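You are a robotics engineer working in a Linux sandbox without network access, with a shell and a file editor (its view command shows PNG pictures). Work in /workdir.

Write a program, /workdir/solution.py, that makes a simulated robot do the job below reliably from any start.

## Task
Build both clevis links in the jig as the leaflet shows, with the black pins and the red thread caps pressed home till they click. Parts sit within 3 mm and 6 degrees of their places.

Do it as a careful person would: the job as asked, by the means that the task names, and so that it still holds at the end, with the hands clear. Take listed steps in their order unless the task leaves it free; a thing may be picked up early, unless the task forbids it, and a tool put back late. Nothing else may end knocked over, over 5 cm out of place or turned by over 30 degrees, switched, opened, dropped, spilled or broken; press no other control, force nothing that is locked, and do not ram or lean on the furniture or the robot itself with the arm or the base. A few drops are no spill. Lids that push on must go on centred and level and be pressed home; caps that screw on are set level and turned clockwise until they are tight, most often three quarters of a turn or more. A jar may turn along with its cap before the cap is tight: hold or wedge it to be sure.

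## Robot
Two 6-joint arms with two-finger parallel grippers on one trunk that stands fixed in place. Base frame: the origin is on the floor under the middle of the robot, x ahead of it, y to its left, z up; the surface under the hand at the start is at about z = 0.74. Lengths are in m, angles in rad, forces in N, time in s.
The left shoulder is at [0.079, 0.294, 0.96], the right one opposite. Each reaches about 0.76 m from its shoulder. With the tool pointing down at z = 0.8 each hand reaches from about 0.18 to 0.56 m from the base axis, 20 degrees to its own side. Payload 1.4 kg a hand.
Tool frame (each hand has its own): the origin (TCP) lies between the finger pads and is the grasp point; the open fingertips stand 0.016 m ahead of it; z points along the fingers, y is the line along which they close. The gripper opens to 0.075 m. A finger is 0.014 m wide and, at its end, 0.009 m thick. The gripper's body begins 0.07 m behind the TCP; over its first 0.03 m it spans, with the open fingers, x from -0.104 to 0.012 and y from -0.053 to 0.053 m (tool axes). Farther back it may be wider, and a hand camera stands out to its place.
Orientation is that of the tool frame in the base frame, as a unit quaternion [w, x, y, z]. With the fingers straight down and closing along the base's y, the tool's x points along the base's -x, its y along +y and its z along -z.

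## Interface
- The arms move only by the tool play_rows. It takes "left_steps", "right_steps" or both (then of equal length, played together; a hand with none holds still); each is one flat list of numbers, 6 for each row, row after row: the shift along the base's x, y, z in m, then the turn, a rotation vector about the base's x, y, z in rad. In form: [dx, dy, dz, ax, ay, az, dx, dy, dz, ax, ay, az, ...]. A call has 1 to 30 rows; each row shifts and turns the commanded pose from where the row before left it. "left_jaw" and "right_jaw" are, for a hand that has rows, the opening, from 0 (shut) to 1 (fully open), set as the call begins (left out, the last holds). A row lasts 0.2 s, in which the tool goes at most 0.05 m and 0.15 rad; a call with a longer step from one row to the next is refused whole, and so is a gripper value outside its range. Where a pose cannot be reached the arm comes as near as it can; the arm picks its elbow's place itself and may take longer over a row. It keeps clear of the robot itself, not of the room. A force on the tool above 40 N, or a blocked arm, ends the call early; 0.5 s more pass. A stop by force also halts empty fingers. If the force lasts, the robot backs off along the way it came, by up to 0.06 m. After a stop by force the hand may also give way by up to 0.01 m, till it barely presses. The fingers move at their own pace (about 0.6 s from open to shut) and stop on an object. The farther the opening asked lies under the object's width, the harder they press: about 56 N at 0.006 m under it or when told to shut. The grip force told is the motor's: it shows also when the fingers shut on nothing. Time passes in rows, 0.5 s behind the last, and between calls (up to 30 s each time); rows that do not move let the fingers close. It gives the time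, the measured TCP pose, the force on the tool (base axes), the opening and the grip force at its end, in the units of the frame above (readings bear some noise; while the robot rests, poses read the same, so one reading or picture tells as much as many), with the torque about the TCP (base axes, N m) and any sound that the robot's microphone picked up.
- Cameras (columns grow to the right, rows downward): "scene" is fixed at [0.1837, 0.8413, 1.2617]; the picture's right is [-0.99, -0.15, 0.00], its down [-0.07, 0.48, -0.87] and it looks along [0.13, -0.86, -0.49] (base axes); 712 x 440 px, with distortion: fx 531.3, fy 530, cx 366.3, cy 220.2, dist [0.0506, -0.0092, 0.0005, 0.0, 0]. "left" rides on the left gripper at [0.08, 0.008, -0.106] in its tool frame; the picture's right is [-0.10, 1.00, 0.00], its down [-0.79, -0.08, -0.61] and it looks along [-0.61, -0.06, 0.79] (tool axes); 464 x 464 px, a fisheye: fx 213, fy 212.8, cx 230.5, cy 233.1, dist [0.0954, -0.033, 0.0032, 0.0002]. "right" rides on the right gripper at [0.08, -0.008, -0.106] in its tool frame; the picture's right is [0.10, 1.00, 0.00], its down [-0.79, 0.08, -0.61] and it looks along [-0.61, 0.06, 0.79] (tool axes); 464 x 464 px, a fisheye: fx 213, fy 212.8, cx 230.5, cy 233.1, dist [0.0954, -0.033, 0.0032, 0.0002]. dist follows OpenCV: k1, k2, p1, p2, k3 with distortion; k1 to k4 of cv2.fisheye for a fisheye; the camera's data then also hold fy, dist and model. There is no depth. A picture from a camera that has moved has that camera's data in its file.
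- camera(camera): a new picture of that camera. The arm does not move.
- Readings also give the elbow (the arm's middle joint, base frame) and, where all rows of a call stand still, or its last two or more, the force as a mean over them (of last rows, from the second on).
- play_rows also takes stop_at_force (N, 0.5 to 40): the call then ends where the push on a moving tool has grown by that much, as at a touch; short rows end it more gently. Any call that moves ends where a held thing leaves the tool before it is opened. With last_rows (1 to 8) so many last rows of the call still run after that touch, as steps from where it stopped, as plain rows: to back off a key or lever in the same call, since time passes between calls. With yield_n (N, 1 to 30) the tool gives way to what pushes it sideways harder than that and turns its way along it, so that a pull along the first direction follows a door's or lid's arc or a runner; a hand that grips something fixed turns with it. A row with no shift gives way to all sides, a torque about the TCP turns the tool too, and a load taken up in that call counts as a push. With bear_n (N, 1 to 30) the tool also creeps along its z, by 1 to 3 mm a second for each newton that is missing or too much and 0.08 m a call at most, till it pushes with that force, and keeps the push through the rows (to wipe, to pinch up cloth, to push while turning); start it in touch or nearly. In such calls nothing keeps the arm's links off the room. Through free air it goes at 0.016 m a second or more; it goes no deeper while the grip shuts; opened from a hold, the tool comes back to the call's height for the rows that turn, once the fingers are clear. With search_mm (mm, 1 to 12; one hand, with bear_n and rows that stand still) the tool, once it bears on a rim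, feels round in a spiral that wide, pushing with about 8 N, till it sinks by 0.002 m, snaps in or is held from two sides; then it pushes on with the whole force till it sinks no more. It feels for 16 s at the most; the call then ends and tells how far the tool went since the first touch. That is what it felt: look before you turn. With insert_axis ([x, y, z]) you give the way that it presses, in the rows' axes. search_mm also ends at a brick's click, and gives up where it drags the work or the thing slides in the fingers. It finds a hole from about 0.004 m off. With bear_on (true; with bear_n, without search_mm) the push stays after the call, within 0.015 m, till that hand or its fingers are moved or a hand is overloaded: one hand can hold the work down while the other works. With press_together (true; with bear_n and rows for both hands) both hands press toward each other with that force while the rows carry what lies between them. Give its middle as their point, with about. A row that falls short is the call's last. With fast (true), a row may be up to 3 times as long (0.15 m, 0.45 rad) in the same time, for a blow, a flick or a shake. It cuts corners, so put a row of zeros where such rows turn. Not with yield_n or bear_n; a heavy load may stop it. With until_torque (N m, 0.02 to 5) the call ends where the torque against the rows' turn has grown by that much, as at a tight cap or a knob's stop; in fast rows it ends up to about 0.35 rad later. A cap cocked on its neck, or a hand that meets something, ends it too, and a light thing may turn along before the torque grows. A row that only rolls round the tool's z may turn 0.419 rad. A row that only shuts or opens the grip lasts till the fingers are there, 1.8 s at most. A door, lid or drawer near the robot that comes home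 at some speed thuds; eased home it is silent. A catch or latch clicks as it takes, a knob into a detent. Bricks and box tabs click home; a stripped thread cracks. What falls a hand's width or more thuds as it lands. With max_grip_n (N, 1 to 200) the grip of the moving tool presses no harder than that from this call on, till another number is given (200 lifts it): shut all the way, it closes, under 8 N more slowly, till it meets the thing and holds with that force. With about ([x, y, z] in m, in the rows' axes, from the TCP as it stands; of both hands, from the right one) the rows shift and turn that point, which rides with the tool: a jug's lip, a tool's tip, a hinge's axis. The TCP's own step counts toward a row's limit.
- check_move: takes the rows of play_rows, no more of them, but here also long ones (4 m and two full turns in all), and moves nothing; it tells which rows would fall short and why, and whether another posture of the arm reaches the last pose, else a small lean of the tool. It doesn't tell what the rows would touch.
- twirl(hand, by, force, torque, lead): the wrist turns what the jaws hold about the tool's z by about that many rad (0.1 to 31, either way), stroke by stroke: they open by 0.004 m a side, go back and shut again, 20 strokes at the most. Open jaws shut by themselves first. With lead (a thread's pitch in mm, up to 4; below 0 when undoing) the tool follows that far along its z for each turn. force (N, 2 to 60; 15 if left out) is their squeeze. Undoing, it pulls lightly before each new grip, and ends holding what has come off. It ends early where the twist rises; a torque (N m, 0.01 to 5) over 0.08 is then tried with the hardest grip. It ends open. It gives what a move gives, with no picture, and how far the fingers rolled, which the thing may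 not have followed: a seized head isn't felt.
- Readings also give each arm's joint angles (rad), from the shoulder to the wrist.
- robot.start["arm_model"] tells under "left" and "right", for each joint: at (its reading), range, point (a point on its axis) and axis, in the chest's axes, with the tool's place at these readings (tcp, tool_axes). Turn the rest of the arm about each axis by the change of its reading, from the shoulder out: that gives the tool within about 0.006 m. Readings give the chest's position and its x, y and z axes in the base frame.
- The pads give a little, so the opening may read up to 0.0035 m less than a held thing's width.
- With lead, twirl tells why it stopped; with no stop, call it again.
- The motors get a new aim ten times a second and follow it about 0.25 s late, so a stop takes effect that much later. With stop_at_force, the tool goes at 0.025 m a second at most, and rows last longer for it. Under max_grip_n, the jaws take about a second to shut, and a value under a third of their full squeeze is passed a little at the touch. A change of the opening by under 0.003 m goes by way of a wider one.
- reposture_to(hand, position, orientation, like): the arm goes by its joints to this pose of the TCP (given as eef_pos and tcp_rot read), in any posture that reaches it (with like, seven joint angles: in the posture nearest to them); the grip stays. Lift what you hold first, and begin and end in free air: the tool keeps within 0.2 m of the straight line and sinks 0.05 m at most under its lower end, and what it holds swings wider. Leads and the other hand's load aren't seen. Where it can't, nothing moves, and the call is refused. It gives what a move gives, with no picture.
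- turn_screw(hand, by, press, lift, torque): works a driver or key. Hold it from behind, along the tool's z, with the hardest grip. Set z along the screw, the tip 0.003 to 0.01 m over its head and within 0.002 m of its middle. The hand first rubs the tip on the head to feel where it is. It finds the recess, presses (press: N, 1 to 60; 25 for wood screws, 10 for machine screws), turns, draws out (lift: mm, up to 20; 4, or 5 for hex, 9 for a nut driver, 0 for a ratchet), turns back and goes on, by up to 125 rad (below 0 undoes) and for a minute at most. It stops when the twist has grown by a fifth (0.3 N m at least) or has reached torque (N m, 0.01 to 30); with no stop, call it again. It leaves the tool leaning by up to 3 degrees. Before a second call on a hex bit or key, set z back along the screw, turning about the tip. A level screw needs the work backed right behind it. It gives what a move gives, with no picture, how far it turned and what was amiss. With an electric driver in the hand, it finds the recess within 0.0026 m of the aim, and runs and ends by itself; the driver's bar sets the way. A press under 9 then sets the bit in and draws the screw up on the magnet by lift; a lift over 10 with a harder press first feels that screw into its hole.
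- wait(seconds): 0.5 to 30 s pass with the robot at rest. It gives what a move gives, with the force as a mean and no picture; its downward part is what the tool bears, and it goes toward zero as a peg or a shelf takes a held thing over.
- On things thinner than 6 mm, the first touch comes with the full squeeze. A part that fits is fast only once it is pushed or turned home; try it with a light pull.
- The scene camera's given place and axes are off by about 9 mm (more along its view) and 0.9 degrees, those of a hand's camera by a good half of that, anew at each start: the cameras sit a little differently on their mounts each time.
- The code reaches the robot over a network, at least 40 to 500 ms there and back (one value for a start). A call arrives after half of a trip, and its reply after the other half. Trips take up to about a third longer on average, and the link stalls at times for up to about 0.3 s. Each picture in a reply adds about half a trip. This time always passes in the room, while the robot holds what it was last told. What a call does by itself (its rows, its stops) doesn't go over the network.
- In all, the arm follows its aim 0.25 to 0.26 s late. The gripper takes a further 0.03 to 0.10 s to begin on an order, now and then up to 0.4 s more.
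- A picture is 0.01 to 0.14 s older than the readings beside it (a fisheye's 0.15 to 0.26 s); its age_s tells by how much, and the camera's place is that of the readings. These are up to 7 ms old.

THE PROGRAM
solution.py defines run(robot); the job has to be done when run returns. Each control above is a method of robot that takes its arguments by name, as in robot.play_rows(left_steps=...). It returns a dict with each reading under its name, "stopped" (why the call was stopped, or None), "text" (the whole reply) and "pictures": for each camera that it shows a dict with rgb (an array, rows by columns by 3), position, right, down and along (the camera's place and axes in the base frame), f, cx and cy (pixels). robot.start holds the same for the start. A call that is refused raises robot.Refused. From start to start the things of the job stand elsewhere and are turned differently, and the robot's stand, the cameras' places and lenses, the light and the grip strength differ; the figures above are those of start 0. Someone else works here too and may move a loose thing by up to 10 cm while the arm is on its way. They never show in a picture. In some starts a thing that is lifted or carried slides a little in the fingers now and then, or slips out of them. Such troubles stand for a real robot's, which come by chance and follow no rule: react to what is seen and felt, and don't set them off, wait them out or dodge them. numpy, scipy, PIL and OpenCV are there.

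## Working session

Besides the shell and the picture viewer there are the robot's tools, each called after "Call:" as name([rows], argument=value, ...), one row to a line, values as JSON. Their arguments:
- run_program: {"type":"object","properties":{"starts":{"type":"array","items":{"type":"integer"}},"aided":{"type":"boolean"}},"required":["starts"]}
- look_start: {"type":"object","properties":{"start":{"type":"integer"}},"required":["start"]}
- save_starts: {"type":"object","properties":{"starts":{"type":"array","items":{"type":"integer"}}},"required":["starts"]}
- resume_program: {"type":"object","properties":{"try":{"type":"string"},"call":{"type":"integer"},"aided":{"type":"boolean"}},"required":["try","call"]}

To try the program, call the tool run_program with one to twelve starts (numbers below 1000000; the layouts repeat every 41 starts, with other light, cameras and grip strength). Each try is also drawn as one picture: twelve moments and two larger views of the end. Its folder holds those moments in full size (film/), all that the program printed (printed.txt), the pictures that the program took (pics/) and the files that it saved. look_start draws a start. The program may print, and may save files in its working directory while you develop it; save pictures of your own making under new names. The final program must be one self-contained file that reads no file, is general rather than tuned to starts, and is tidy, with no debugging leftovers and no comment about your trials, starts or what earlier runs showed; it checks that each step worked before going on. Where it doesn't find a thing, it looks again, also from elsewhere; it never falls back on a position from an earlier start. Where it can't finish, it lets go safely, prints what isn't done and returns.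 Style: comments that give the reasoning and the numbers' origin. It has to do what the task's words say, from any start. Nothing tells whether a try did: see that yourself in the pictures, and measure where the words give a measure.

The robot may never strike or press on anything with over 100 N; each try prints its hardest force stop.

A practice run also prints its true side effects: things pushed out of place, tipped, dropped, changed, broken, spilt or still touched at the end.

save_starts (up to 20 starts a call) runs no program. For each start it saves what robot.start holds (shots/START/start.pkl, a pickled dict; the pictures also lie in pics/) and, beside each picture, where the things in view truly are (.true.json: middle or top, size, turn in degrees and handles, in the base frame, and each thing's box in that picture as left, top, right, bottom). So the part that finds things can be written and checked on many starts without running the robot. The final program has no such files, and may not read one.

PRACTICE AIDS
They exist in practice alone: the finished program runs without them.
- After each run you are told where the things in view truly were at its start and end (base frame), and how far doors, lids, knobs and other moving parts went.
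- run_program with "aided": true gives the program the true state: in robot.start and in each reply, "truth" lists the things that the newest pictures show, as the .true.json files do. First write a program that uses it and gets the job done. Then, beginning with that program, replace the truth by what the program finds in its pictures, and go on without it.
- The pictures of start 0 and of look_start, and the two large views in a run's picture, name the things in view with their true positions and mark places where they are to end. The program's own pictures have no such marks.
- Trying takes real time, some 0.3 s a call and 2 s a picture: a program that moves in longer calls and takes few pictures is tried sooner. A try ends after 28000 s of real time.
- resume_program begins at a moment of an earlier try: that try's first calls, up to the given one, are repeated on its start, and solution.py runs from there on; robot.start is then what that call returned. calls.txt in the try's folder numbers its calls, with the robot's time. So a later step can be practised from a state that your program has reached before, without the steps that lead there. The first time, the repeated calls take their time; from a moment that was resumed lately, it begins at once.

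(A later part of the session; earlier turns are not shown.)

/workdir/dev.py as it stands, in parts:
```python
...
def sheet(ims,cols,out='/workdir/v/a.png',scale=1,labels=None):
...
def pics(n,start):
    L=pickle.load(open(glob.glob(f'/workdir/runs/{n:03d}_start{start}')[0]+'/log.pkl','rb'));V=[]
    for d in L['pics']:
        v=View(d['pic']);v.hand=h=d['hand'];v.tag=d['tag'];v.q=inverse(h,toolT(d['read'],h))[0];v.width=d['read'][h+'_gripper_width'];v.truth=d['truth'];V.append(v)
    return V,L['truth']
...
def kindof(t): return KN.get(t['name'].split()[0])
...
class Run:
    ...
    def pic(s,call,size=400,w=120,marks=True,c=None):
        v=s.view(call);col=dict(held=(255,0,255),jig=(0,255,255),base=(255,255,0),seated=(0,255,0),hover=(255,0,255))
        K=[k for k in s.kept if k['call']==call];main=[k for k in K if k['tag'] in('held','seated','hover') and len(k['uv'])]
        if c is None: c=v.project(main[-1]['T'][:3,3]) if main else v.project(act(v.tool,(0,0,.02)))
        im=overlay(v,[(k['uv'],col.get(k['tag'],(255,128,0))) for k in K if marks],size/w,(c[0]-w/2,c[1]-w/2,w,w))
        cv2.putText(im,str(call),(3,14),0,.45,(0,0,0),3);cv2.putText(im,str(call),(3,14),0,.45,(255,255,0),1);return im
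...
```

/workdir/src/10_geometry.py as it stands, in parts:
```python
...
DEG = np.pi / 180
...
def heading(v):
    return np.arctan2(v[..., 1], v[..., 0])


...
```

```bash
cd /workdir; cat src/80_job.py exp/rec.py exp/e13.py dev.py lg lb build.sh
```

```text
# ---------------------------------------------------------------- the whole job

ORDER = ("blue", "green", "bush", "fork", "pin", "cap")         # the leaflet's steps
NAMES = {"blue": "bar", "green": "bar", "bush": "bush", "fork": "fork", "pin": "lock pin", "cap": "thread cap"}


def seats_of(kind):
    return [(kind, kind, 0)] if kind in NESTS else [(kind, nest, end) for nest in NESTS for end in (1, -1)]


def step_before(seat):
    kind, nest, end = seat
    return None if kind in NESTS else (nest, nest, 0) if kind == "bush" else (ORDER[ORDER.index(kind) - 1], nest, end)


def persist(action, *arguments):
    """An arm that was stopped has backed off by itself, so what it was doing is worth trying again."""
    for last in (False, False, True):
        try:
            return action(*arguments)
        except Trouble as trouble:
            say("TROUBLE again", trouble)  #dbg
            if last:
                raise


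class Job:
    def __init__(self, robot):
        self.station, self.fitter = Station(robot), None

    def clear_hand(self):
        """Leave the fingers empty and clear; tells whether they still had the part, which is then laid down."""
        fitter = self.fitter
        fitter.arm.relax()
        if not fitter.holding():
            fitter.withdraw()
            return False
        if fitter.target is not None:
            fitter.back_out()
            fitter.target = None
        fitter.put_back()
        return True

    def make(self, move):
        """Make one move of one part, and tidy up if it goes wrong."""
        station, part = self.station, move.part
        self.fitter = fitter = persist(Fitter, station, move)
        try:
            seen = fitter.approach()
            if seen is None:
                say("REPLAN")  #dbg
                part.failures += 0.5
                if part.seen_in is not fitter.arm.seen:
                    station.find_again(part, part.middle())
                return
            fitter.pick(seen)
            if not move.place.seat:
                fitter.put_down(move.place)
                return
            fitter.fit_in()
        except Trouble as trouble:
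            say("TROUBLE", trouble)  #dbg
            where, carried = fitter.arm.pose()[:3, 3], part not in station.world.loose
            if persist(self.clear_hand) or fitter.target is None:
                persist(station.find_again, part, part.middle() if part in station.world.loose or not carried else where)
                return
        persist(fitter.finish)

    def fill(self, kind):
        """Seat all parts of one kind."""
        station, world, yaws = self.station, self.station.world, [-0.3, 0.9, -1.1]
        for _ in range(5 * len(seats_of(kind)) + 6):
            seats = [seat for seat in seats_of(kind)
                     if seat not in world.seated and step_before(seat) in (None, *world.seated)]
            if not seats or not yaws:
                return
            move = Planner(world, kind).choose(world.parts(kind), seats, station.active)
            if move:
                say("MOVE", move.goal.seat, move.hand, "cost %.1f w%.0f" % (move.cost, move.width / MM), move.part.T[:3, 3], ypr(move.part.T @ move.G), "direct" if move.place.seat else "via %s" % move.place.way[-1][:3, 3])  #dbg
                self.make(move)
                continue
            say("NO MOVE", kind, seats, [part.T[:3] for part in world.parts(kind)])  #dbg
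            # Parts for which there is no move may have been seen wrongly.
            doubtful = [part for part in world.parts(kind) if part.failures < 3]
            for part in doubtful:
                persist(station.find_again, part, part.middle())
            if not doubtful and not persist(station.search_table, kind, yaws[0]):
                yaws.pop(0)

    def build(self):
        persist(self.station.look_round)
        for kind in ORDER:
            self.fill(kind)

    def leave(self):
        """Let go of whatever is still held, and take the working hand out of the way."""
        if self.fitter and self.fitter.load:
            persist(self.clear_hand)
        persist(self.station.park)

    def undone(self):
        seated = self.station.world.seated if self.station.world else {}
        return [seat for kind in ORDER for seat in seats_of(kind) if seat not in seated]
import pickle,time,traceback
np.set_printoptions(precision=2,suppress=True,linewidth=200)
def fmt(x): return np.r_[x[:3]*1000,np.degrees(x[3:])]
def ypr(T):
    R=T[:3,:3];y=R[:,1];yaw=np.arctan2(-y[0],y[1]);M=rot(2,-yaw)@R;roll=np.arctan2(M[2,1],M[1,1]);M=rot(0,-roll)@M
    return '%d/%d/%d'%tuple(np.round(np.degrees([yaw,roll,np.arctan2(M[0,2],-M[2,2])])))
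REC=[None];LOG=[];KEPT=[]
def say(*a):
    r=REC[0];line='%4d %4.0f '%(r.calls,r.last.get('time',0))+' '.join(('%.2f'%x if isinstance(x,float) else ' '.join(str(x).split())) for x in a)
    with open('log.txt','a') as f: f.write(line+'\n')
    if a[0] in('MOVE','NO MOVE') and JOB:
        W=JOB[0].station.world;SNAP.append(dict(call=r.calls,x=W.calibration.x.copy(),loose=[(p.kind,p.T.copy(),p.failures) for p in W.loose],seated={k:p.T.copy() for k,p in W.seated.items()}))
    if a[0] in('TROUBLE','TROUBLE again','STUCK','NO MOVE'): BAD.append(a[0]+' '+str(a[1])[:50])
    if a[0] in('MOVE','NO MOVE','search') and (len(BAD)>LIMIT[0] or r.last.get('time',0)>LIMIT[1]): raise Abort()
class Abort(Exception): pass
JOB=[];SNAP=[];BAD=[];LIMIT=[99,1e9]
def keep(view,shape,T,tag,screens=()):
    name=[k for k,s in dict(SHAPES,jig=JIG,rack=RACK).items() if s is shape][0]
    KEPT.append(dict(call=REC[0].pics[-1]['call'],tag=tag,name=name,T=T,cam=view.T,tool=view.tool,uv=Outline(view,shape,T,[*view.screens,*screens]).uv.astype(np.float32)))
class Rec:
    def __init__(s,r): s.r=r;s.start=r.start;s.pics=[];s.tag='';s.last=r.start;s.calls=0;s.Refused=r.Refused;s.texts=[];REC[0]=s;s.keys=set(r.start)
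    def play_rows(s,**k):
        s.calls+=1;s.last=r=s.r.play_rows(**k);s.texts.append((s.calls,s.tag,k,r['text']))
        extra=[l for l in r['text'].split('\n') if not l.startswith(('time','left_','right_','chest','left joints','right joints','stops so far'))]
        if extra: say('   TEXT',extra)
        return r
    def check_move(s,**k): s.calls+=1;return s.r.check_move(**k)
    def camera(s,camera):
        s.calls+=1;r=s.r.camera(camera=camera);p=dict(r['pictures'][camera]);p.pop('rgb')
        s.pics.append(dict(call=s.calls,pic=p,hand=camera,tag=s.tag,truth=r.get('truth'),read={k:v for k,v in s.last.items() if k not in('pictures','truth','text')}));return r
def dump(job=None):
    r=REC[0];pickle.dump(dict(pics=r.pics,texts=r.texts,kept=KEPT,truth=r.start.get('truth'),snap=SNAP,world=job and job.station.world and {k:job.station.world.__dict__[k] for k in('rack','table')},calibration=job and job.station.calibration.__dict__,colour=job and {h:a.table_colour for h,a in job.station.arms.items()}),open('log.pkl','wb'))
def run(robot):
    robot=Rec(robot);job=Job(robot);t0=time.time();JOB.append(job);LIMIT[:]=5,1500
    try: job.build()
    except Abort: print('ABORT')
    except Exception as e: say(traceback.format_exc()[-1200:]);print(repr(e)[:200])
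    try: job.leave();job.station.view_of(job.station.calibration.jig()[:3,3],0);job.station.park()
    except Exception as e: print(repr(e)[:100])
    say('UNDONE',job.undone())
    dump(job);print('undone',len(job.undone()),'bad',len(BAD),'wall %.0f'%(time.time()-t0))
import json,pickle,glob,sys,os,time
for _f in sorted(glob.glob('/workdir/src/[1-8]*.py')): exec(compile(open(_f).read(),_f,'exec'))
np.set_printoptions(precision=2,suppress=True,linewidth=170)
def load(i): return pickle.load(open(f'/workdir/shots/{i}/start.pkl','rb'))
def truth(i):
    out=[]
    for c in ('scene','left','right'):
        for t in json.load(open(f'/workdir/shots/{i}/pics/000_{c}.true.json'))['things']:
            if not any(t['name']==o['name'] and t['centre']==o['centre'] for o in out): out.append(t)
    return out
def sheet(ims,cols,out='/workdir/v/a.png',scale=1,labels=None):
    ims=[np.clip(i,0,255).astype(np.uint8) for i in ims]
    ims=[np.dstack([i]*3) if i.ndim==2 else i for i in ims]
    ims=[cv2.resize(i,None,fx=scale,fy=scale,interpolation=cv2.INTER_CUBIC if scale>1 else cv2.INTER_AREA) if scale!=1 else i.copy() for i in ims]
    H=max(i.shape[0] for i in ims);W=max(i.shape[1] for i in ims)
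    ims=[cv2.copyMakeBorder(i,0,H-i.shape[0],0,W-i.shape[1],cv2.BORDER_CONSTANT) for i in ims]
    if labels is not None:
        for i,l in zip(ims,labels): cv2.putText(i,str(l),(3,14),0,.45,(0,0,0),3);cv2.putText(i,str(l),(3,14),0,.45,(255,255,0),1)
    while len(ims)%cols: ims.append(np.zeros_like(ims[0]))
    cv2.imwrite(out,np.vstack([np.hstack(ims[i:i+cols]) for i in range(0,len(ims),cols)])[:,:,::-1])
def rundir(n): return glob.glob(f'/workdir/runs/{n:03d}_*')[0]
def runlog(n): return pickle.load(open(rundir(n)+'/log.pkl','rb'))
def gam(im,g=.7): return (255*(np.clip(im,0,255)/255.)**g).astype(np.uint8)
def overlay(v,items,scale=3,crop=None,g=.7):
    if crop is None: crop=(0,0,464,464)
    x,y,w,h=crop
    M=np.array([[scale,0,(.5-x)*scale-.5],[0,scale,(.5-y)*scale-.5]],float)
    im=cv2.warpAffine(gam(v.rgb,g),M,(int(w*scale),int(h*scale)),flags=cv2.INTER_CUBIC)
    for uv,col in items:
        for p in uv: cv2.circle(im,tuple(np.round((M@np.r_[p,1])*16).astype(int)),12,col,-1,cv2.LINE_AA,4)
    return im
def show(v,shape,T,size=300,screens=(),pad=1.4,col=(255,0,255),extra=()):
    uv=Outline(v,shape,T,screens).uv
    if len(uv)==0: uv=v.project(T[:3,3])[None]
    c=(uv.min(0)+uv.max(0))/2;w=max(np.ptp(uv,axis=0).max()*pad,30)
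    return overlay(v,[(uv,col)]+list(extra),size/w,(c[0]-w/2,c[1]-w/2,w,w))
def q2R(q): return Rotation.from_quat([q[1],q[2],q[3],q[0]]).as_matrix()
def toolT(d,h): return pose(d[h+'_eef_pos'],q2R(d[h+'_tcp_rot']))
def fmt(x): return np.r_[x[:3]*1000,np.degrees(x[3:])]
def pics(n,start):
    L=pickle.load(open(glob.glob(f'/workdir/runs/{n:03d}_start{start}')[0]+'/log.pkl','rb'));V=[]
    for d in L['pics']:
        v=View(d['pic']);v.hand=h=d['hand'];v.tag=d['tag'];v.q=inverse(h,toolT(d['read'],h))[0];v.width=d['read'][h+'_gripper_width'];v.truth=d['truth'];V.append(v)
    return V,L['truth']
KN=dict(steel='fork',bronze='bush',black='pin',red='cap',blue='blue',green='green')
def kindof(t): return KN.get(t['name'].split()[0])
def truepose(t):
    y=t['yaw']*DEG;n=t['name'].split()[0];c=np.array(t['centre'])
    if n=='steel': return pose(c,rot(2,y))@pose((-.0225,0,0))
    if n=='red': return pose(c,rot(2,y)@rot(0,np.pi/2))
    return pose(c,rot(2,y))
def data(name='data12'):
    D=pickle.load(open(f'/workdir/exp/{name}.pkl','rb'))
    for st,(V,tr,C) in D.items():
        W=[]
        for v in V:
            w=View.__new__(View);w.__dict__.update(v.__dict__);w.rgb=v.rgb.astype(np.float32);w.cache={};place_view(C,w);W.append(w)
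        yield st,W,tr,C
def mosaic(V,W,step=3):
    P=grid(MAP_CORNER[0]+np.arange(0,760,step)*MM,MAP_CORNER[1]+np.arange(0,1280,step)*MM,TABLE);M0=[plain_sight(v) for v in V]
    im=np.dstack([top_view(V,[v.rgb[...,c].copy() for v in V],M0,P) for c in range(3)]);R=W.room()
    im[cv2.Canny((W.walls[::step,::step]>0).astype(np.uint8)*255,50,100)>0]=(255,0,0);im[cv2.Canny((R.near[::step,::step]>.741).astype(np.uint8)*255,50,100)>0]=(255,0,255);return im[::-1,::-1]
def say(*a): pass
def keep(*a): pass
from PIL import Image
class Run:
    def __init__(s,n,st):
        s.dir=f'/workdir/runs/{n:03d}_start{st}';s.L=pickle.load(open(s.dir+'/log.pkl','rb'));s.pics={p['call']:p for p in s.L['pics']};s.kept=s.L['kept']
        s.files=sorted((f for f in glob.glob(s.dir+'/pics/*.png') if not os.path.basename(f).startswith('000_')),key=lambda f:int(os.path.basename(f).split('_')[0]))
    def view(s,call,balance=True):
        d=s.pics[call];h=d['hand'];f=s.files[sorted(s.pics).index(call)]
        v=View(dict(d['pic'],rgb=np.array(Image.open(f).convert('RGB'))));v.hand=h;v.q=inverse(h,toolT(d['read'],h))[0];v.width=d['read'][h+'_gripper_width'];v.truth=d['truth'];v.call=call
        if balance and s.L['colour'][h] is not None: v.balance(s.L['colour'][h])
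        k=[k for k in s.kept if k['call']==call]
        if k: v.T,v.tool=k[-1]['cam'],k[-1]['tool'];v.screens=[(gripper(v.width+2*MM),v.tool,MM),(SLAB,np.eye(4),3*MM)]
        else: C=Calibration();C.__dict__.update(s.L['calibration']);place_view(C,v)
        return v
    def shift(s): return int(os.path.basename(s.files[0]).split('_')[0])-min(s.pics)
    def pic(s,call,size=400,w=120,marks=True,c=None):
        v=s.view(call);col=dict(held=(255,0,255),jig=(0,255,255),base=(255,255,0),seated=(0,255,0),hover=(255,0,255))
        K=[k for k in s.kept if k['call']==call];main=[k for k in K if k['tag'] in('held','seated','hover') and len(k['uv'])]
        if c is None: c=v.project(main[-1]['T'][:3,3]) if main else v.project(act(v.tool,(0,0,.02)))
        im=overlay(v,[(k['uv'],col.get(k['tag'],(255,128,0))) for k in K if marks],size/w,(c[0]-w/2,c[1]-w/2,w,w))
        cv2.putText(im,str(call),(3,14),0,.45,(0,0,0),3);cv2.putText(im,str(call),(3,14),0,.45,(255,255,0),1);return im
def scatter(x,y,xr,yr,cols=None,size=240,step=5):
    im=np.full((size,size,3),255,np.uint8);f=lambda a,b:(int((a+xr)/2/xr*(size-1)),int((yr-b)/2/yr*(size-1)))
    for g in np.arange(-100*step,100*step,step): c=(120,)*3 if g==0 else (220,)*3;cv2.line(im,f(g,-yr),f(g,yr),c);cv2.line(im,f(-xr,g),f(xr,g),c)
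    for i,(a,b) in enumerate(zip(x,y)): cv2.circle(im,f(np.clip(a,-xr,xr),np.clip(b,-yr,yr)),2,(0,0,255) if cols is None else cols[i],-1)
    return cv2.copyMakeBorder(im,1,1,1,1,cv2.BORDER_CONSTANT)
#!/bin/bash
# lg run start [from to] [pattern to drop]
awk -v a=${3:-0} -v b=${4:-99999} '$1>=a && $1<=b' /workdir/runs/$(printf %03d $1)_start$2/log.txt | grep -v -E "TEXT \['stops so far: [^']*'\]" | grep -v -E "${5:- (held|jig|base|settle|carry|hover|width) }" | cut -c1-${W:-150}
#!/bin/bash
# lb run start : only what went badly, with the move it belongs to
grep -E " (MOVE|TROUBLE|STUCK|BLOCKED|REPLAN|NO MOVE|Traceback|search) " /workdir/runs/$(printf %03d $1)_start$2/log.txt | awk '$3=="MOVE"{m=$0;next} $3=="BLOCKED"{if(m){print m;m=""};b++;next} $3=="search"{if(m){print m;m=""};s++;next} {if(m){print m;m=""}; if(b||s)print "        blocked "b" search "s;b=0;s=0; print}' | sed "s/[(),']//g; s/  */ /g; s/the right arm was stopped//; s/the left arm was stopped//" | cut -c1-${W:-140}
#!/bin/bash
# build.sh exp/eN.py : src + recorder + experiment
cd /workdir; cat src/[1-8]*.py exp/rec.py "$@" > solution.py; python3 -m py_compile solution.py
```

```bash
cd /workdir; ./lg 17 8 125 185 " (settle|carry|width) " | head -70; echo; ./lg 17 7 488 530 " (settle|carry|width|jig) "
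```

```text
 125  261 held [-0.09 -0.01 0.04 -0.01 0.32 -0.02] m0.71 s0.64 l124
 125  261 jig m0.99 l650 [ 0.23 -0.24 0.39 -0.1 0.04 -0.05] [0.15 0.17 0.3 ]
 125  261 base m0.75 l255 [-0.43 1.58 0.14 0.05 0.1 -0.02]
 127  265 held [ 0.08 0.06 -0. 0.08 -0.31 0.02] m0.65 s0.61 l124
 127  265 jig m0.89 l762 [ 0.34 0.34 0.38 -0. 0.06 0.07] [0.15 0.17 0.3 ]
 127  265 base m0.77 l230 [-0.5 1.86 0.16 0.04 0.08 0.09]
 127  265 line_up [ 0.32 -1.43 0.45] [-0.25 0.15 -0.2 ]
 129  268 held [-0.16 -0.07 0. -0.05 0.17 0.04] m0.74 s0.62 l124
 129  268 jig m0.88 l765 [ 0.07 -0.33 0.39 0. 0.1 -0.04] [0.15 0.17 0.31]
 129  268 base m0.78 l253 [-0.41 1.65 0.13 0.06 0.1 -0.01]
 129  268 line_up [0.57 0.1 0.97] [ 0.21 -0.19 0.13]
 130  271 advance [0. 0. 1.4] [ 1.23 -0.72 5.69] []
 131  273 press 2 [ 0.44 0.96 5.18 0.38 -0.73 0.12] []
 135  277 jig m0.88 l725 [-0.03 -0.13 0.62 -0.01 0.07 -0.06] [0.15 0.17 0.33]
 135  277 base m0.79 l229 [-0.32 1.23 0.11 0.05 0.14 -0.73]
 135  277 SEATED m0.85 s0.78 l118 [-0.03 -0.43 -2.06 0.05 0.16 0. ] [1.63 1.61]
 135  277 HOME ('bush', 'blue', 1)
 135  277 MOVE ('bush', 'green', 1) right cost 0.4 w20 [ 0.47 -0.28 0.75] 20/0/0 direct
 138  286 first [ 0.24 1.1 -0. 0.05 0.04 -0. ] True
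 140  289 hover [-0.31 -0.81 -0.39 0.11 -0.06 0. ] m0.85 s0.67 l129
 144  294 held [ 0.11 -0.08 0.69 -0.05 -0.84 0. ] m0.58 s0.49 l137
 144  294 SLID? [-1.09 -0.07 2.4 -0.72 -4.88 0.21] m0.58>0.59 s0.49>0.51
 146  300 held [ 0.07 -0.06 -0.1 0.28 0.82 0.02] m0.79 s0.58 l136
 146  300 jig m0.91 l910 [-2.05 1.68 1.23 0.22 -0.01 0.02] [0.19 0.17 0.26]
 146  300 base m0.61 l303 [-0.46 -0.51 0.11 -0.01 0.07 0.65]
 148  303 held [-0.08 0.09 0.05 -0.01 -0.63 -0.01] m0.67 s0.55 l136
 148  303 jig m0.92 l896 [-1.15 1.04 1.35 0.16 0.03 -0.04] [0.19 0.17 0.25]
 148  303 base m0.65 l312 [-0.53 -0.46 0.1 -0. 0.03 0.68]
 148  303 line_up [-0.96 -0.55 0.62] [-0.54 -0.49 -0.1 ]
 150  307 held [-0.06 -0.18 -0.1 -0.05 0.35 -0.03] m0.76 s0.55 l135
 150  307 jig m0.96 l816 [-0.65 0.71 1.16 0.15 0.13 -0.05] [0.19 0.17 0.25]
 150  307 base m0.65 l302 [-0.44 -0.43 0.09 -0.02 0.05 0.65]
 150  307 line_up [-0.17 0.75 -0.42] [0.19 0.39 0.07]
 151  309 advance [0. 0. 1.4] [ 1.21 0.89 10.21] []
 151  309 BLOCKED [ 1.21 0.89 10.21] [-0.25 -0.47 -0.85] 0.00
 152  310 advance [ 1.21 0.89 13.4 ] [ 1.57 0.34 14.86] []
 154  313 held [-0.15 0.05 -0.2 -0.12 -0.55 0.02] m0.64 s0.57 l140
 154  313 jig m0.98 l818 [-0.71 0.48 1.34 0.09 0.1 -0.06] [0.19 0.17 0.25]
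 154  313 base m0.63 l305 [-0.35 -0.33 0.08 -0.01 0.05 0.33]
 154  313 line_up [-0.29 0.32 -0.7 ] [-0.26 -0.38 0.28]
 155  316 advance [0. 0. 1.4] [ 1.01 -0.6 10.3 ] []
 155  316 BLOCKED [ 1.01 -0.6 10.3 ] [-0.25 -0.49 -0.84] 0.50
 156  317 advance [ 1.01 -0.6 13.4 ] [ 2.49 -0.95 17.84] []
 158  320 held [-0.14 0.05 -0.12 -0.02 -0.01 -0. ] m0.69 s0.54 l141
 158  320 jig m0.92 l876 [-1.09 1.06 1.19 0.22 -0. -0.02] [0.18 0.17 0.26]
 158  320 base m0.61 l315 [-0.69 -0.36 0.09 -0.01 0.03 -0.1 ]
 158  320 line_up [ 0.59 -0.91 1.82] [-0.05 0.05 0.3 ]
 160  324 held [-0.03 -0.06 -0.26 0.04 -0.59 -0.01] m0.71 s0.46 l139
 160  324 jig m0.90 l891 [-1.19 0.88 1.13 0.16 0.05 -0.05] [0.19 0.17 0.25]
 160  324 base m0.59 l307 [-0.69 -0.07 0.08 -0.01 0. -0.54]
 160  324 line_up [ 0.25 -0.55 -0.4 ] [-0.15 -0.56 0.41]
 161  326 advance [0. 0. 1.4] [ 1.67 -0.79 9.41] []
 161  326 BLOCKED [ 1.67 -0.79 9.41] [-0.24 -0.48 -0.84] 0.50
 162  328 advance [ 1.67 -0.79 13.4 ] [ 0.05 -0.6 13.03] []
 164  331 held [-0.05 0.05 -0.29 -0.03 0.02 0.01] m0.73 s0.51 l135
 164  331 jig m0.97 l836 [-1.09 0.8 1.18 0.18 0.1 -0.02] [0.18 0.17 0.25]
 164  331 base m0.60 l310 [-0.74 -0.48 0.09 -0.02 0.03 0.51]
 164  331 line_up [ 0.85 -0.65 0.74] [ 0.18 -0.1 -0.95]
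 166  334 held [ 0.05 -0.13 0.02 0.22 0.17 -0.01] m0.56 s0.50 l135
 166  334 SLID? [-0.65 -0.32 0.72 0.35 -8.27 0.13] m0.56>0.83 s0.50>0.52
 166  334 jig m0.93 l843 [-0.82 0.6 1.42 0.1 0.01 -0.01] [0.19 0.17 0.25]
 166  334 base m0.55 l294 [-0.81 -0.54 0.12 -0.01 0.06 0.54]
 166  334 line_up [-0.54 0.85 -1.28] [-4.54 -6.56 -0.25]
 168  338 held [-0.3 0.1 -0.09 0.18 -0.1 0.03] m0.73 s0.52 l124
 168  338 jig m0.90 l874 [-1.11 0.72 1.13 0.31 0.18 -0.02] [0.16 0.15 0.27]
 168  338 base m0.77 l295 [-0.12 -1.47 0.04 -0.04 -0.03 -0.41]
 168  338 line_up [-0.62 0.73 0.88] [-0.4 -0.3 1.07]
 170  342 held [-0.08 0.02 -0.12 -0.05 -0.39 -0.02] m0.74 s0.55 l124
 170  342 jig m0.89 l872 [-1.53 0.51 1.5 0.28 0.16 0.03] [0.15 0.15 0.27]
 170  342 base m0.78 l307 [ 0.06 -1.58 0.04 -0.04 -0.02 -0.53]

 488  904 TEXT ['heard: snap']
 488  904 press 5 [-1.04 -0.42 1.05 0.06 0.4 -0.09] ['snap']
 491  908 HOME ('cap', 'green', -1)
 491  908 MOVE ('cap', 'green', 1) right cost 2.1 w16 [ 0.49 -0.31 0.76] 0/0/15 direct
 493  912 first [-3.72 -1.21 -0. -0.02 0.01 1.51] True
 495  915 hover [-0.66 0.84 -0.74 -0.06 0.07 -1.53] m0.73 s0.60 l135
 499  920 held [-0.08 0.06 0.64 0.05 -0.02 0.16] m0.48 s0.36 l133
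 499  920 SLID? [-1.3 0.1 2.72 0.14 0.28 0.58] m0.48>0.46 s0.36>0.36
 501  925 held [ 0.18 -0.09 0.25 -0.06 -0.94 -0.29] m0.60 s0.35 l132
 501  925 base m0.74 l451 [ 0.07 0.14 0.13 -0.01 -0.3 0.57]
 503  928 held [ 0.04 0.06 -0.02 -0.06 0.11 -0.12] m0.66 s0.40 l132
 503  928 base m0.69 l425 [ 0.26 0.16 0.03 -0.01 -0.32 0.08]
 503  928 line_up [-2.07 -0.74 0.53] [ 0.13 -0.1 0.62]
 505  931 held [ 0.03 -0.01 0.01 0. 0.01 0. ] m0.62 s0.39 l132
 505  931 base m0.72 l435 [ 0.21 0.21 -0.01 -0.03 -0.38 0.14]
 505  931 line_up [-0.75 -1.62 0.41] [ 0.03 -0.18 -0.37]
 507  935 held [ 0.01 -0.07 -0.05 0.02 0.15 -0.04] m0.64 s0.36 l132
 507  935 base m0.76 l436 [ 0.44 0.07 0.04 0. -0.25 0.29]
 507  935 line_up [ 0.16 0.78 -0.5 ] [-0.06 0.07 0.04]
 509  938 held [0.13 0. 0.04 0.03 0.12 0.08] m0.67 s0.39 l132
 509  938 base m0.69 l434 [ 0.21 0.13 -0.01 -0.08 -0.36 0.31]
 509  938 line_up [ 0.9 0.44 -0.78] [-0.3 0.12 -0.14]
 510  940 advance [ 0. 0. 12.] [ 0.6 -0.8 17.85] []
 510  940 BLOCKED [ 0.6 -0.8 17.85] [0.67 0.04 0.74] 1.00
 511  942 advance [ 0.6 -0.8 24. ] [ 0.32 -1.09 24.99] []
 513  945 held [-0.01 0.04 -0.11 0.06 -0.03 0.3 ] m0.67 s0.37 l131
 513  945 base m0.65 l436 [ 0.34 0.13 0.02 -0.03 -0.41 0.08]
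 513  945 line_up [1.11 0.07 0.16] [ 0.03 -0.01 -0.09]
 515  948 held [ 0.01 0.01 0.04 -0. -0.28 -0.01] m0.69 s0.38 l131
 515  948 base m0.71 l420 [ 0.21 0.09 0. 0.02 -0.2 -0.07]
 515  948 line_up [ 0.02 0.2 -1.14] [ 0.45 -0.04 0.22]
 516  951 advance [ 0. 0. 12.] [ 1.11 -0.65 17.53] []
 516  951 BLOCKED [ 1.11 -0.65 17.53] [0.68 0.04 0.73] 2.00
 517  952 advance [ 1.11 -0.65 24. ] [-0.01 -0.62 24.88] []
 519  955 held [-0.07 -0.04 -0.08 -0.05 0.08 -0.16] m0.65 s0.37 l127
 519  955 base m0.77 l434 [-0.43 0.09 -0.03 -0.05 -0.37 0.24]
 519  955 line_up [0.84 0.26 1.16] [-0.31 0. -0.19]
 521  958 held [-0.06 0.01 0.03 -0.05 -0.31 -0.05] m0.67 s0.37 l127
 521  958 base m0.73 l430 [-0.24 0.08 -0.04 -0.04 -0.3 0.11]
 521  958 line_up [-0.72 -0.43 0.38] [0.3 0.04 0.04]
 523  962 held [ 0. 0.02 -0.04 0.03 -0.02 -0. ] m0.62 s0.38 l127
 523  962 base m0.75 l427 [-0.24 0.13 -0.07 -0.05 -0.25 0.09]
 523  962 line_up [ 0.04 -0.18 0.66] [ 0.17 -0.03 0.13]
 524  964 advance [ 0. 0. 12.] [ 1.37 -0.48 18.98] []
 524  964 BLOCKED [ 1.37 -0.48 18.98] [0.68 0.04 0.73] 2.50
 525  966 advance [ 1.37 -0.48 24. ] [-0.02 0.23 24.11] []
 527  968 held [ 0.44 -0.01 -0.13 0.02 0.02 0.06] m0.68 s0.41 l127
 527  968 base m0.80 l419 [-0.41 0.06 -0.01 0.04 -0.22 -0.14]
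 527  968 line_up [ 2.36 1.11 -1.74] [-0.2 -0.04 0.18]
 529  972 held [-0.45 -0.04 0.05 -0.01 0.02 -0. ] m0.58 s0.37 l127
 529  972 SLID? [-1.31 0.02 1.26 -0.23 -2.29 -0.08] m0.58>0.61 s0.37>0.38
 529  972 base m0.71 l424 [-0.38 0.1 -0.09 -0.03 -0.24 -0.28]
 529  972 line_up [-1.25 -0.57 0.72] [ 0.2 -0.11 -0.1 ]
```

```bash
cd /workdir; ./lg 17 8 170 228 " (settle|carry|width|jig|held|SLID.) " | grep -v "13.4 \]" | cut -c1-110 | head -50; cat > /tmp/a.py <<'E'
exec(open('/workdir/dev.py').read())
R=Run(17,8)
ims=[R.pic(c,400,110) for c in (150,168,170)]
R=Run(17,7)
ims+=[R.pic(c,400,110,marks=m) for c,m in ((509,True),(509,False),(523,True))]
sheet(ims,3)
for c in (497,499,501,509,523):
    if c in R.pics: print(c,[(t['name'],np.round(t['centre'],4),t.get('yaw'),t.get('tilt')) for t in R.pics[c]['truth'] if 'cap' in t['name'] or 'fork' in t['name']])
E
python3 /tmp/a.py
```

```text
 170  342 base m0.78 l307 [ 0.06 -1.58 0.04 -0.04 -0.02 -0.53]
 170  342 line_up [ 1.39 -1.19 -0.29] [ 0.01 -0.57 0.27]
 171  344 advance [-0.62 0.32 1.4 ] [ 1.82 -0.46 9.32] []
 171  344 BLOCKED [ 1.82 -0.46 9.32] [-0.24 -0.48 -0.85] 0.50
 174  348 base m0.76 l307 [-0.25 -1.51 0.06 -0.04 -0.03 0.02]
 174  348 line_up [-1.02 -0.97 -0.26] [-0.35 -0. -0.58]
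 176  352 base m0.78 l305 [-0.36 -1.37 0.06 -0.03 -0.01 0.6 ]
 176  352 line_up [ 0.63 -0.51 1.12] [ 0.1 -0.24 -0.57]
 178  356 base m0.77 l291 [ 0.15 -1.07 0. -0.04 -0.02 -0.2 ]
 178  356 line_up [-0.4 0.87 0.55] [0.15 0.12 0.91]
 180  359 base m0.75 l289 [-0.04 -1.65 0.13 -0.05 0.03 0.04]
 180  359 line_up [ 0.39 -0.07 -2.11] [ 0.1 -0.1 -0.32]
 181  362 advance [ 0.63 -0.3 1.4 ] [1.56 0.06 9.11] []
 181  362 BLOCKED [1.56 0.06 9.11] [-0.18 -0.36 -0.92] 0.50
 184  366 base m0.78 l293 [ 0.1 -0.94 0.01 -0.04 -0.02 -0.81]
 184  366 line_up [-1.5 0.54 -1.08] [-0.19 -0.01 0.92]
 186  369 base m0.72 l296 [-0.19 -1.2 0.04 -0.04 -0.04 -1.8 ]
 186  369 line_up [ 0.74 -0.33 0.68] [-0.16 0.02 0.96]
 188  373 base m0.64 l249 [-0.44 -1.22 0.04 -0.03 -0.07 -2.3 ]
 188  373 line_up [-0.8 3.42 -1.57] [-0.59 0.24 0.59]
 190  376 base m0.76 l296 [-0.3 -1.32 0.04 -0.03 -0.08 -2.66]
 190  376 line_up [ 0.17 -0.58 -1.46] [ 0.03 -0.24 0.3 ]
 191  379 advance [0. 0. 1.4] [ 1.68 -0.75 9.05] []
 191  379 BLOCKED [ 1.68 -0.75 9.05] [-0.17 -0.36 -0.92] 0.50
 194  383 base m0.73 l281 [-0.07 -1.27 0.04 -0.04 -0.04 -2.6 ]
 194  383 line_up [0.14 1.03 1.26] [ 0.17 -0. -0.02]
 196  387 base m0.76 l312 [-0.04 -1.28 0.02 -0.04 -0.07 -2.38]
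 196  387 line_up [ 0.22 -1.95 1.85] [ 0.03 -0.17 -0.35]
 198  390 base m0.73 l266 [ 0.03 -1.4 0.04 -0.04 -0.04 -2.54]
 198  390 line_up [ 0.11 0.93 -0.42] [0.02 0.25 0. ]
 200  394 base m0.77 l304 [ 0.23 -1.25 0. -0.05 -0.06 -2.55]
 200  394 line_up [ 0.24 -1.18 1.82] [-0.16 -0.13 0.11]
 201  397 advance [-0.64 0.29 1.4 ] [1.08 0.26 9.39] []
 201  397 BLOCKED [1.08 0.26 9.39] [-0.17 -0.36 -0.92] 0.00
 204  401 base m0.70 l269 [ 0.06 -1.37 0.05 -0.03 -0.05 -3.06]
 204  401 line_up [ 0.01 2.23 -1.85] [0.87 0.76 0.53]
 206  405 base m0.75 l296 [-0.04 -1.26 0.05 -0.04 -0.03 -2.67]
 206  405 line_up [ 0.99 -0.2 0.95] [-0.35 -0.54 -0.15]
 208  408 base m0.74 l302 [ 0.03 -1.25 0.03 -0.04 -0.04 -2.79]
 208  408 line_up [-0.71 -0.56 -0.38] [ 0. -0.04 0.18]
 210  412 base m0.75 l298 [ 0.06 -1.29 0.03 -0.04 -0.03 -2.87]
 210  412 line_up [ 0.59 -0.38 0.56] [ 0.02 -0.05 0.11]
 211  414 advance [ 0.64 -0.28 1.4 ] [ 2.11 -0.32 8.93] []
 211  414 BLOCKED [ 2.11 -0.32 8.93] [-0.16 -0.36 -0.92] 0.00
 214  419 base m0.72 l289 [-0.05 -1.3 0.03 -0.04 -0.05 -2.57]
 214  419 line_up [-0.84 0.08 -0.42] [-0.17 0.28 -0.48]
 216  422 base m0.75 l302 [-0.13 -1.27 0.05 -0.04 -0.04 -2.73]
 216  422 line_up [ 0.79 -1.51 -0.3 ] [-0.07 -0.33 0.07]
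 218  426 base m0.73 l284 [-0.11 -1.42 0.04 -0.04 -0.05 -2.37]
 218  426 line_up [-0.59 0.78 0.75] [ 0.1 0.06 -0.18]
499 [('steel clevis fork', array([0.3 , 0.07, 0.76]), 88.0, 90), ('steel clevis fork', array([ 0.3 , -0.07,  0.76]), -90.0, 90), ('steel clevis fork', array([0.39, 0.08, 0.76]), 90.0, 90), ('steel clevis fork', array([ 0.39, -0.08,  0.76]), -90.0, 90), ('red thread cap', array([ 0.3 , -0.1 ,  0.76]), 0.0, 90), ('red thread cap', array([ 0.49, -0.22,  0.75]), -90.0, 89), ('red thread cap', array([ 0.49, -0.26,  0.75]), -90.0, 89)]
501 [('steel clevis fork', array([0.3 , 0.07, 0.76]), 88.0, 90), ('steel clevis fork', array([ 0.3 , -0.07,  0.76]), -90.0, 90), ('steel clevis fork', array([0.39, 0.08, 0.76]), 90.0, 90), ('steel clevis fork', array([ 0.39, -0.08,  0.76]), -90.0, 90), ('red thread cap', array([ 0.3 , -0.1 ,  0.76]), 0.0, 90), ('red thread cap', array([ 0.49, -0.22,  0.75]), -90.0, 89), ('red thread cap', array([ 0.49, -0.26,  0.75]), -90.0, 89)]
509 [('steel clevis fork', array([0.3 , 0.07, 0.76]), 88.0, 90), ('steel clevis fork', array([ 0.3 , -0.07,  0.76]), -90.0, 90), ('steel clevis fork', array([0.39, 0.08, 0.76]), 90.0, 90), ('steel clevis fork', array([ 0.39, -0.08,  0.76]), -90.0, 90), ('red thread cap', array([ 0.3 , -0.1 ,  0.76]), 0.0, 90), ('red thread cap', array([ 0.49, -0.22,  0.75]), -90.0, 89), ('red thread cap', array([ 0.49, -0.26,  0.75]), -90.0, 89)]
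523 [('steel clevis fork', array([0.3 , 0.07, 0.76]), 93.0, 90), ('steel clevis fork', array([ 0.3 , -0.07,  0.76]), -90.0, 90), ('steel clevis fork', array([0.39, 0.08, 0.76]), 90.0, 90), ('steel clevis fork', array([ 0.39, -0.08,  0.76]), -90.0, 90), ('red thread cap', array([ 0.3 , -0.1 ,  0.76]), 0.0, 90), ('red thread cap', array([ 0.49, -0.22,  0.75]), -90.0, 89), ('red thread cap', array([ 0.49, -0.26,  0.75]), -90.0, 89)]
```

View /workdir/v/a.png

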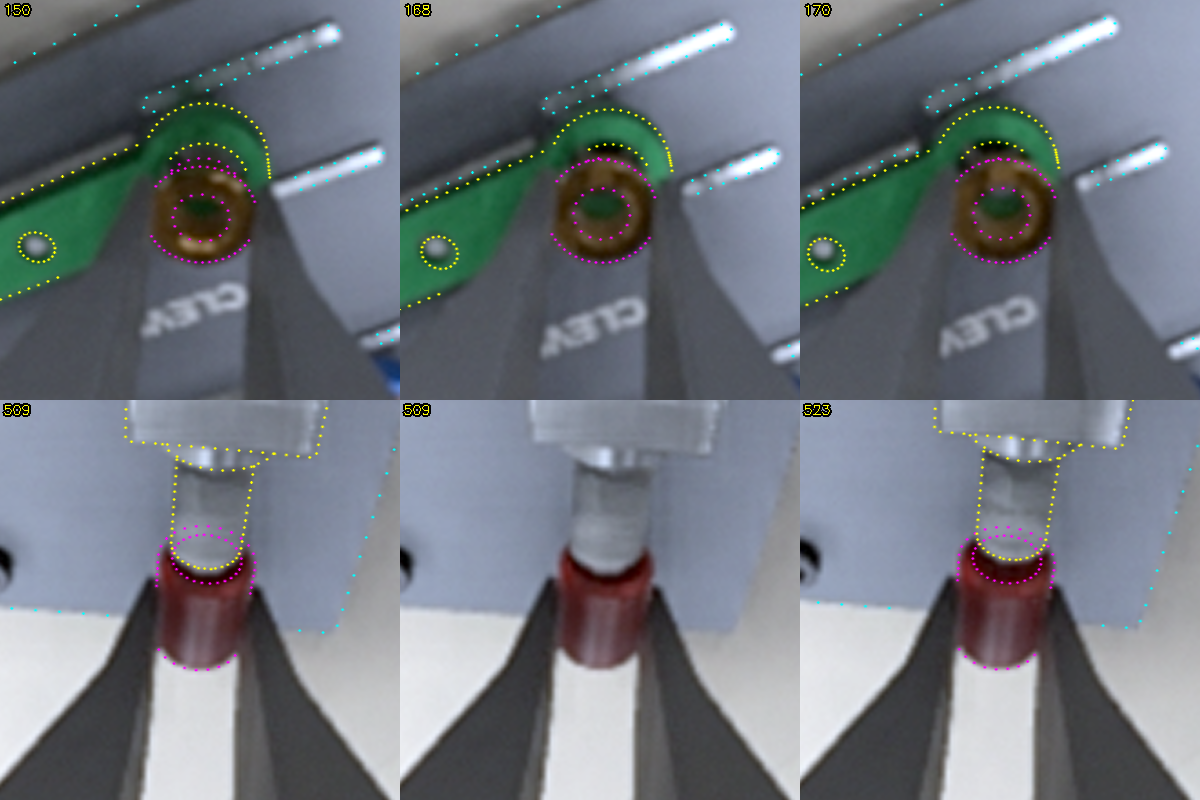

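```bash
cd /workdir; cat exp/t26.py; cat > /tmp/a.py <<'E'
exec(open('/workdir/dev.py').read())
np.set_printoptions(precision=1)
R=Run(17,8)
for c in sorted(R.pics):
    if 144<=c<=224:
        K={k['tag']:k for k in R.kept if k['call']==c}
        if 'held' not in K or 'jig' not in K: continue
        tr=R.pics[c]['truth'];b=min([t for t in tr if kindof(t)=='bush'],key=lambda t:np.linalg.norm(np.array(t['centre'])-K['held']['T'][:3,3]));g=[t for t in tr if kindof(t)=='green'][0]
        e=K['base']['T']
        print(c,'bush-bar true',(np.array(b['centre'])-g['centre'])*1000,b.get('tilt'),'bar',np.array(g['centre'])*1000,g['yaw'],'est',(K['held']['T'][:3,3]-e[:3,3])*1000,'%.1f'%(heading(e[:3,0])/DEG-heading(K['jig']['T'][:3,0])/DEG),'%.1f'%(np.arccos(K['held']['T'][2,2])/DEG))
E
python3 /tmp/a.py
```

```text
exec(open('/workdir/dev.py').read())
def centre(name,T): return act(T,(.0225,0,0)) if name=='fork' else T[:3,3]
def jig_true(R):
    b=[t for p in R.pics.values() for t in p['truth'] if kindof(t) in NESTS and abs(t['centre'][2]-.763)<6e-4 and abs(abs(t['yaw'])-90)<2]
    c=np.median([np.array(t['centre'])-(NESTS[kindof(t)][0]*MM,0,0) for t in b],0);return pose((c[0],c[1],.752))
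def errors(R):
    J=jig_true(R);out={}
    for call,p in R.pics.items():
        K={k['tag']:k for k in R.kept if k['call']==call}
        if 'jig' not in K: continue
        for tag in('held','base','seated'):
            if tag not in K: continue
            k=K[tag];c=act(J@inv(K['jig']['T']),centre(k['name'],k['T']));tr=[t['centre'] for t in p['truth'] if kindof(t)==k['name']]
            if tr:
                d=min((c-t for t in tr),key=np.linalg.norm)/MM
                if np.linalg.norm(d)<15: out.setdefault((tag,k['name']),[]).append(np.r_[d,d@k['tool'][:3,:3]])
    return J,out
if __name__=='__main__':
  for st in sys.argv[2:]:
    R=Run(int(sys.argv[1]),int(st));J,out=errors(R);print(st,J[:3,3],R.L['calibration']['x'][48:])
    for k,d in out.items(): print('  ',k,len(d),'base',np.mean(d,0)[:3].round(1),'tool',np.mean(d,0)[3:].round(1),'sd',np.std(d,0)[:3].round(1))
146 bush-bar true [ 2. 44. 12.] 2 bar [255. 100. 763.] 91.0 est [-0.4 46.4 14.5] 90.6 1.3
148 bush-bar true [ 3. 46. 12.] 1 bar [255. 100. 763.] 91.0 est [ 1.6 47.  14. ] 90.7 0.6
150 bush-bar true [ 1. 47. 11.] 2 bar [255. 100. 763.] 91.0 est [ 0.3 47.8 13. ] 90.7 0.6
154 bush-bar true [ 2. 47. 10.] 4 bar [255. 100. 763.] 90.0 est [ 1.  47.7 12.6] 90.3 0.4
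158 bush-bar true [ 3. 48. 13.] 4 bar [255. 100. 763.] 90.0 est [ 2.6 48.5 15.3] 89.9 0.1
160 bush-bar true [ 3. 47. 11.] 9 bar [255. 100. 763.] 89.0 est [ 2.6 48.2 13. ] 89.5 0.5
164 bush-bar true [ 3. 47. 12.] 11 bar [255. 100. 763.] 91.0 est [ 1.5 48.2 14.2] 90.5 0.3
166 bush-bar true [ 1. 46. 10.] 11 bar [255. 100. 763.] 91.0 est [-0.1 46.8 12.1] 90.5 8.0
168 bush-bar true [ 2. 46. 13.] 5 bar [255. 100. 763.] 90.0 est [ 0.9 46.7 14.4] 89.6 0.2
170 bush-bar true [ 4. 48. 11.] 4 bar [255. 100. 763.] 90.0 est [ 2.9 48.6 13.3] 89.5 0.5
174 bush-bar true [ 4. 47. 12.] 5 bar [255. 100. 763.] 90.0 est [ 2.7 47.5 13.3] 90.0 0.1
176 bush-bar true [ 3. 48. 13.] 4 bar [255. 100. 763.] 91.0 est [ 2.  49.2 14.7] 90.6 0.4
178 bush-bar true [ 2. 48. 12.] 5 bar [255. 100. 763.] 90.0 est [ 1.3 48.1 14.2] 89.8 0.6
180 bush-bar true [ 3. 48.  7.] 6 bar [255. 100. 765.] 89.0 est [ 2.  48.9 11.4] 90.0 0.3
184 bush-bar true [ 2. 46. 10.] 6 bar [255. 100. 763.] 89.0 est [ 1.6 46.4 12.5] 89.2 0.2
186 bush-bar true [ 4. 48. 12.] 6 bar [255. 100. 763.] 88.0 est [ 3.4 48.5 14.3] 88.2 0.3
188 bush-bar true [ 1. 46. 10.] 9 bar [255. 100. 763.] 87.0 est [ 0.1 47.2 12. ] 87.7 0.5
190 bush-bar true [ 5. 47. 10.] 8 bar [255. 100. 763.] 87.0 est [ 4.4 47.9 12.1] 87.3 0.4
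194 bush-bar true [ 3. 47. 13.] 8 bar [255. 100. 763.] 87.0 est [ 2.3 47.4 14.9] 87.4 0.6
196 bush-bar true [ 6. 46. 13.] 8 bar [255. 100. 763.] 87.0 est [ 5.2 47.2 15.5] 87.6 0.5
198 bush-bar true [ 4. 47. 11.] 9 bar [255. 100. 763.] 87.0 est [ 2.5 47.3 13.2] 87.5 0.6
200 bush-bar true [ 6. 47. 13.] 9 bar [255. 100. 763.] 87.0 est [ 4.6 47.3 15.5] 87.4 0.4
204 bush-bar true [ 4. 48. 10.] 9 bar [255. 100. 763.] 87.0 est [ 2.2 48.6 11.7] 86.9 1.5
206 bush-bar true [ 6. 48. 12.] 10 bar [255. 100. 763.] 87.0 est [ 4.4 49.4 14.5] 87.3 0.3
208 bush-bar true [ 6. 47. 11.] 9 bar [255. 100. 763.] 87.0 est [ 4.9 47.6 13.2] 87.2 0.4
210 bush-bar true [ 6. 48. 12.] 9 bar [255. 100. 763.] 87.0 est [ 4.9 48.9 14.1] 87.1 0.4
214 bush-bar true [ 4. 45. 11.] 9 bar [255. 100. 763.] 87.0 est [ 2.9 45.8 13.2] 87.4 0.5
216 bush-bar true [ 6. 46. 11.] 9 bar [255. 100. 763.] 87.0 est [ 4.8 47.3 13.4] 87.3 0.4
218 bush-bar true [ 3. 45. 12.] 9 bar [255. 100. 763.] 88.0 est [ 2.2 46.1 14.3] 87.6 0.5
220 bush-bar true [ 5. 45. 12.] 9 bar [255. 100. 763.] 88.0 est [ 4.1 46.1 14.8] 87.8 0.4
224 bush-bar true [ 3. 49. 10.] 9 bar [255. 100. 763.] 87.0 est [ 1.9 49.7 12.1] 87.1 0.7
```

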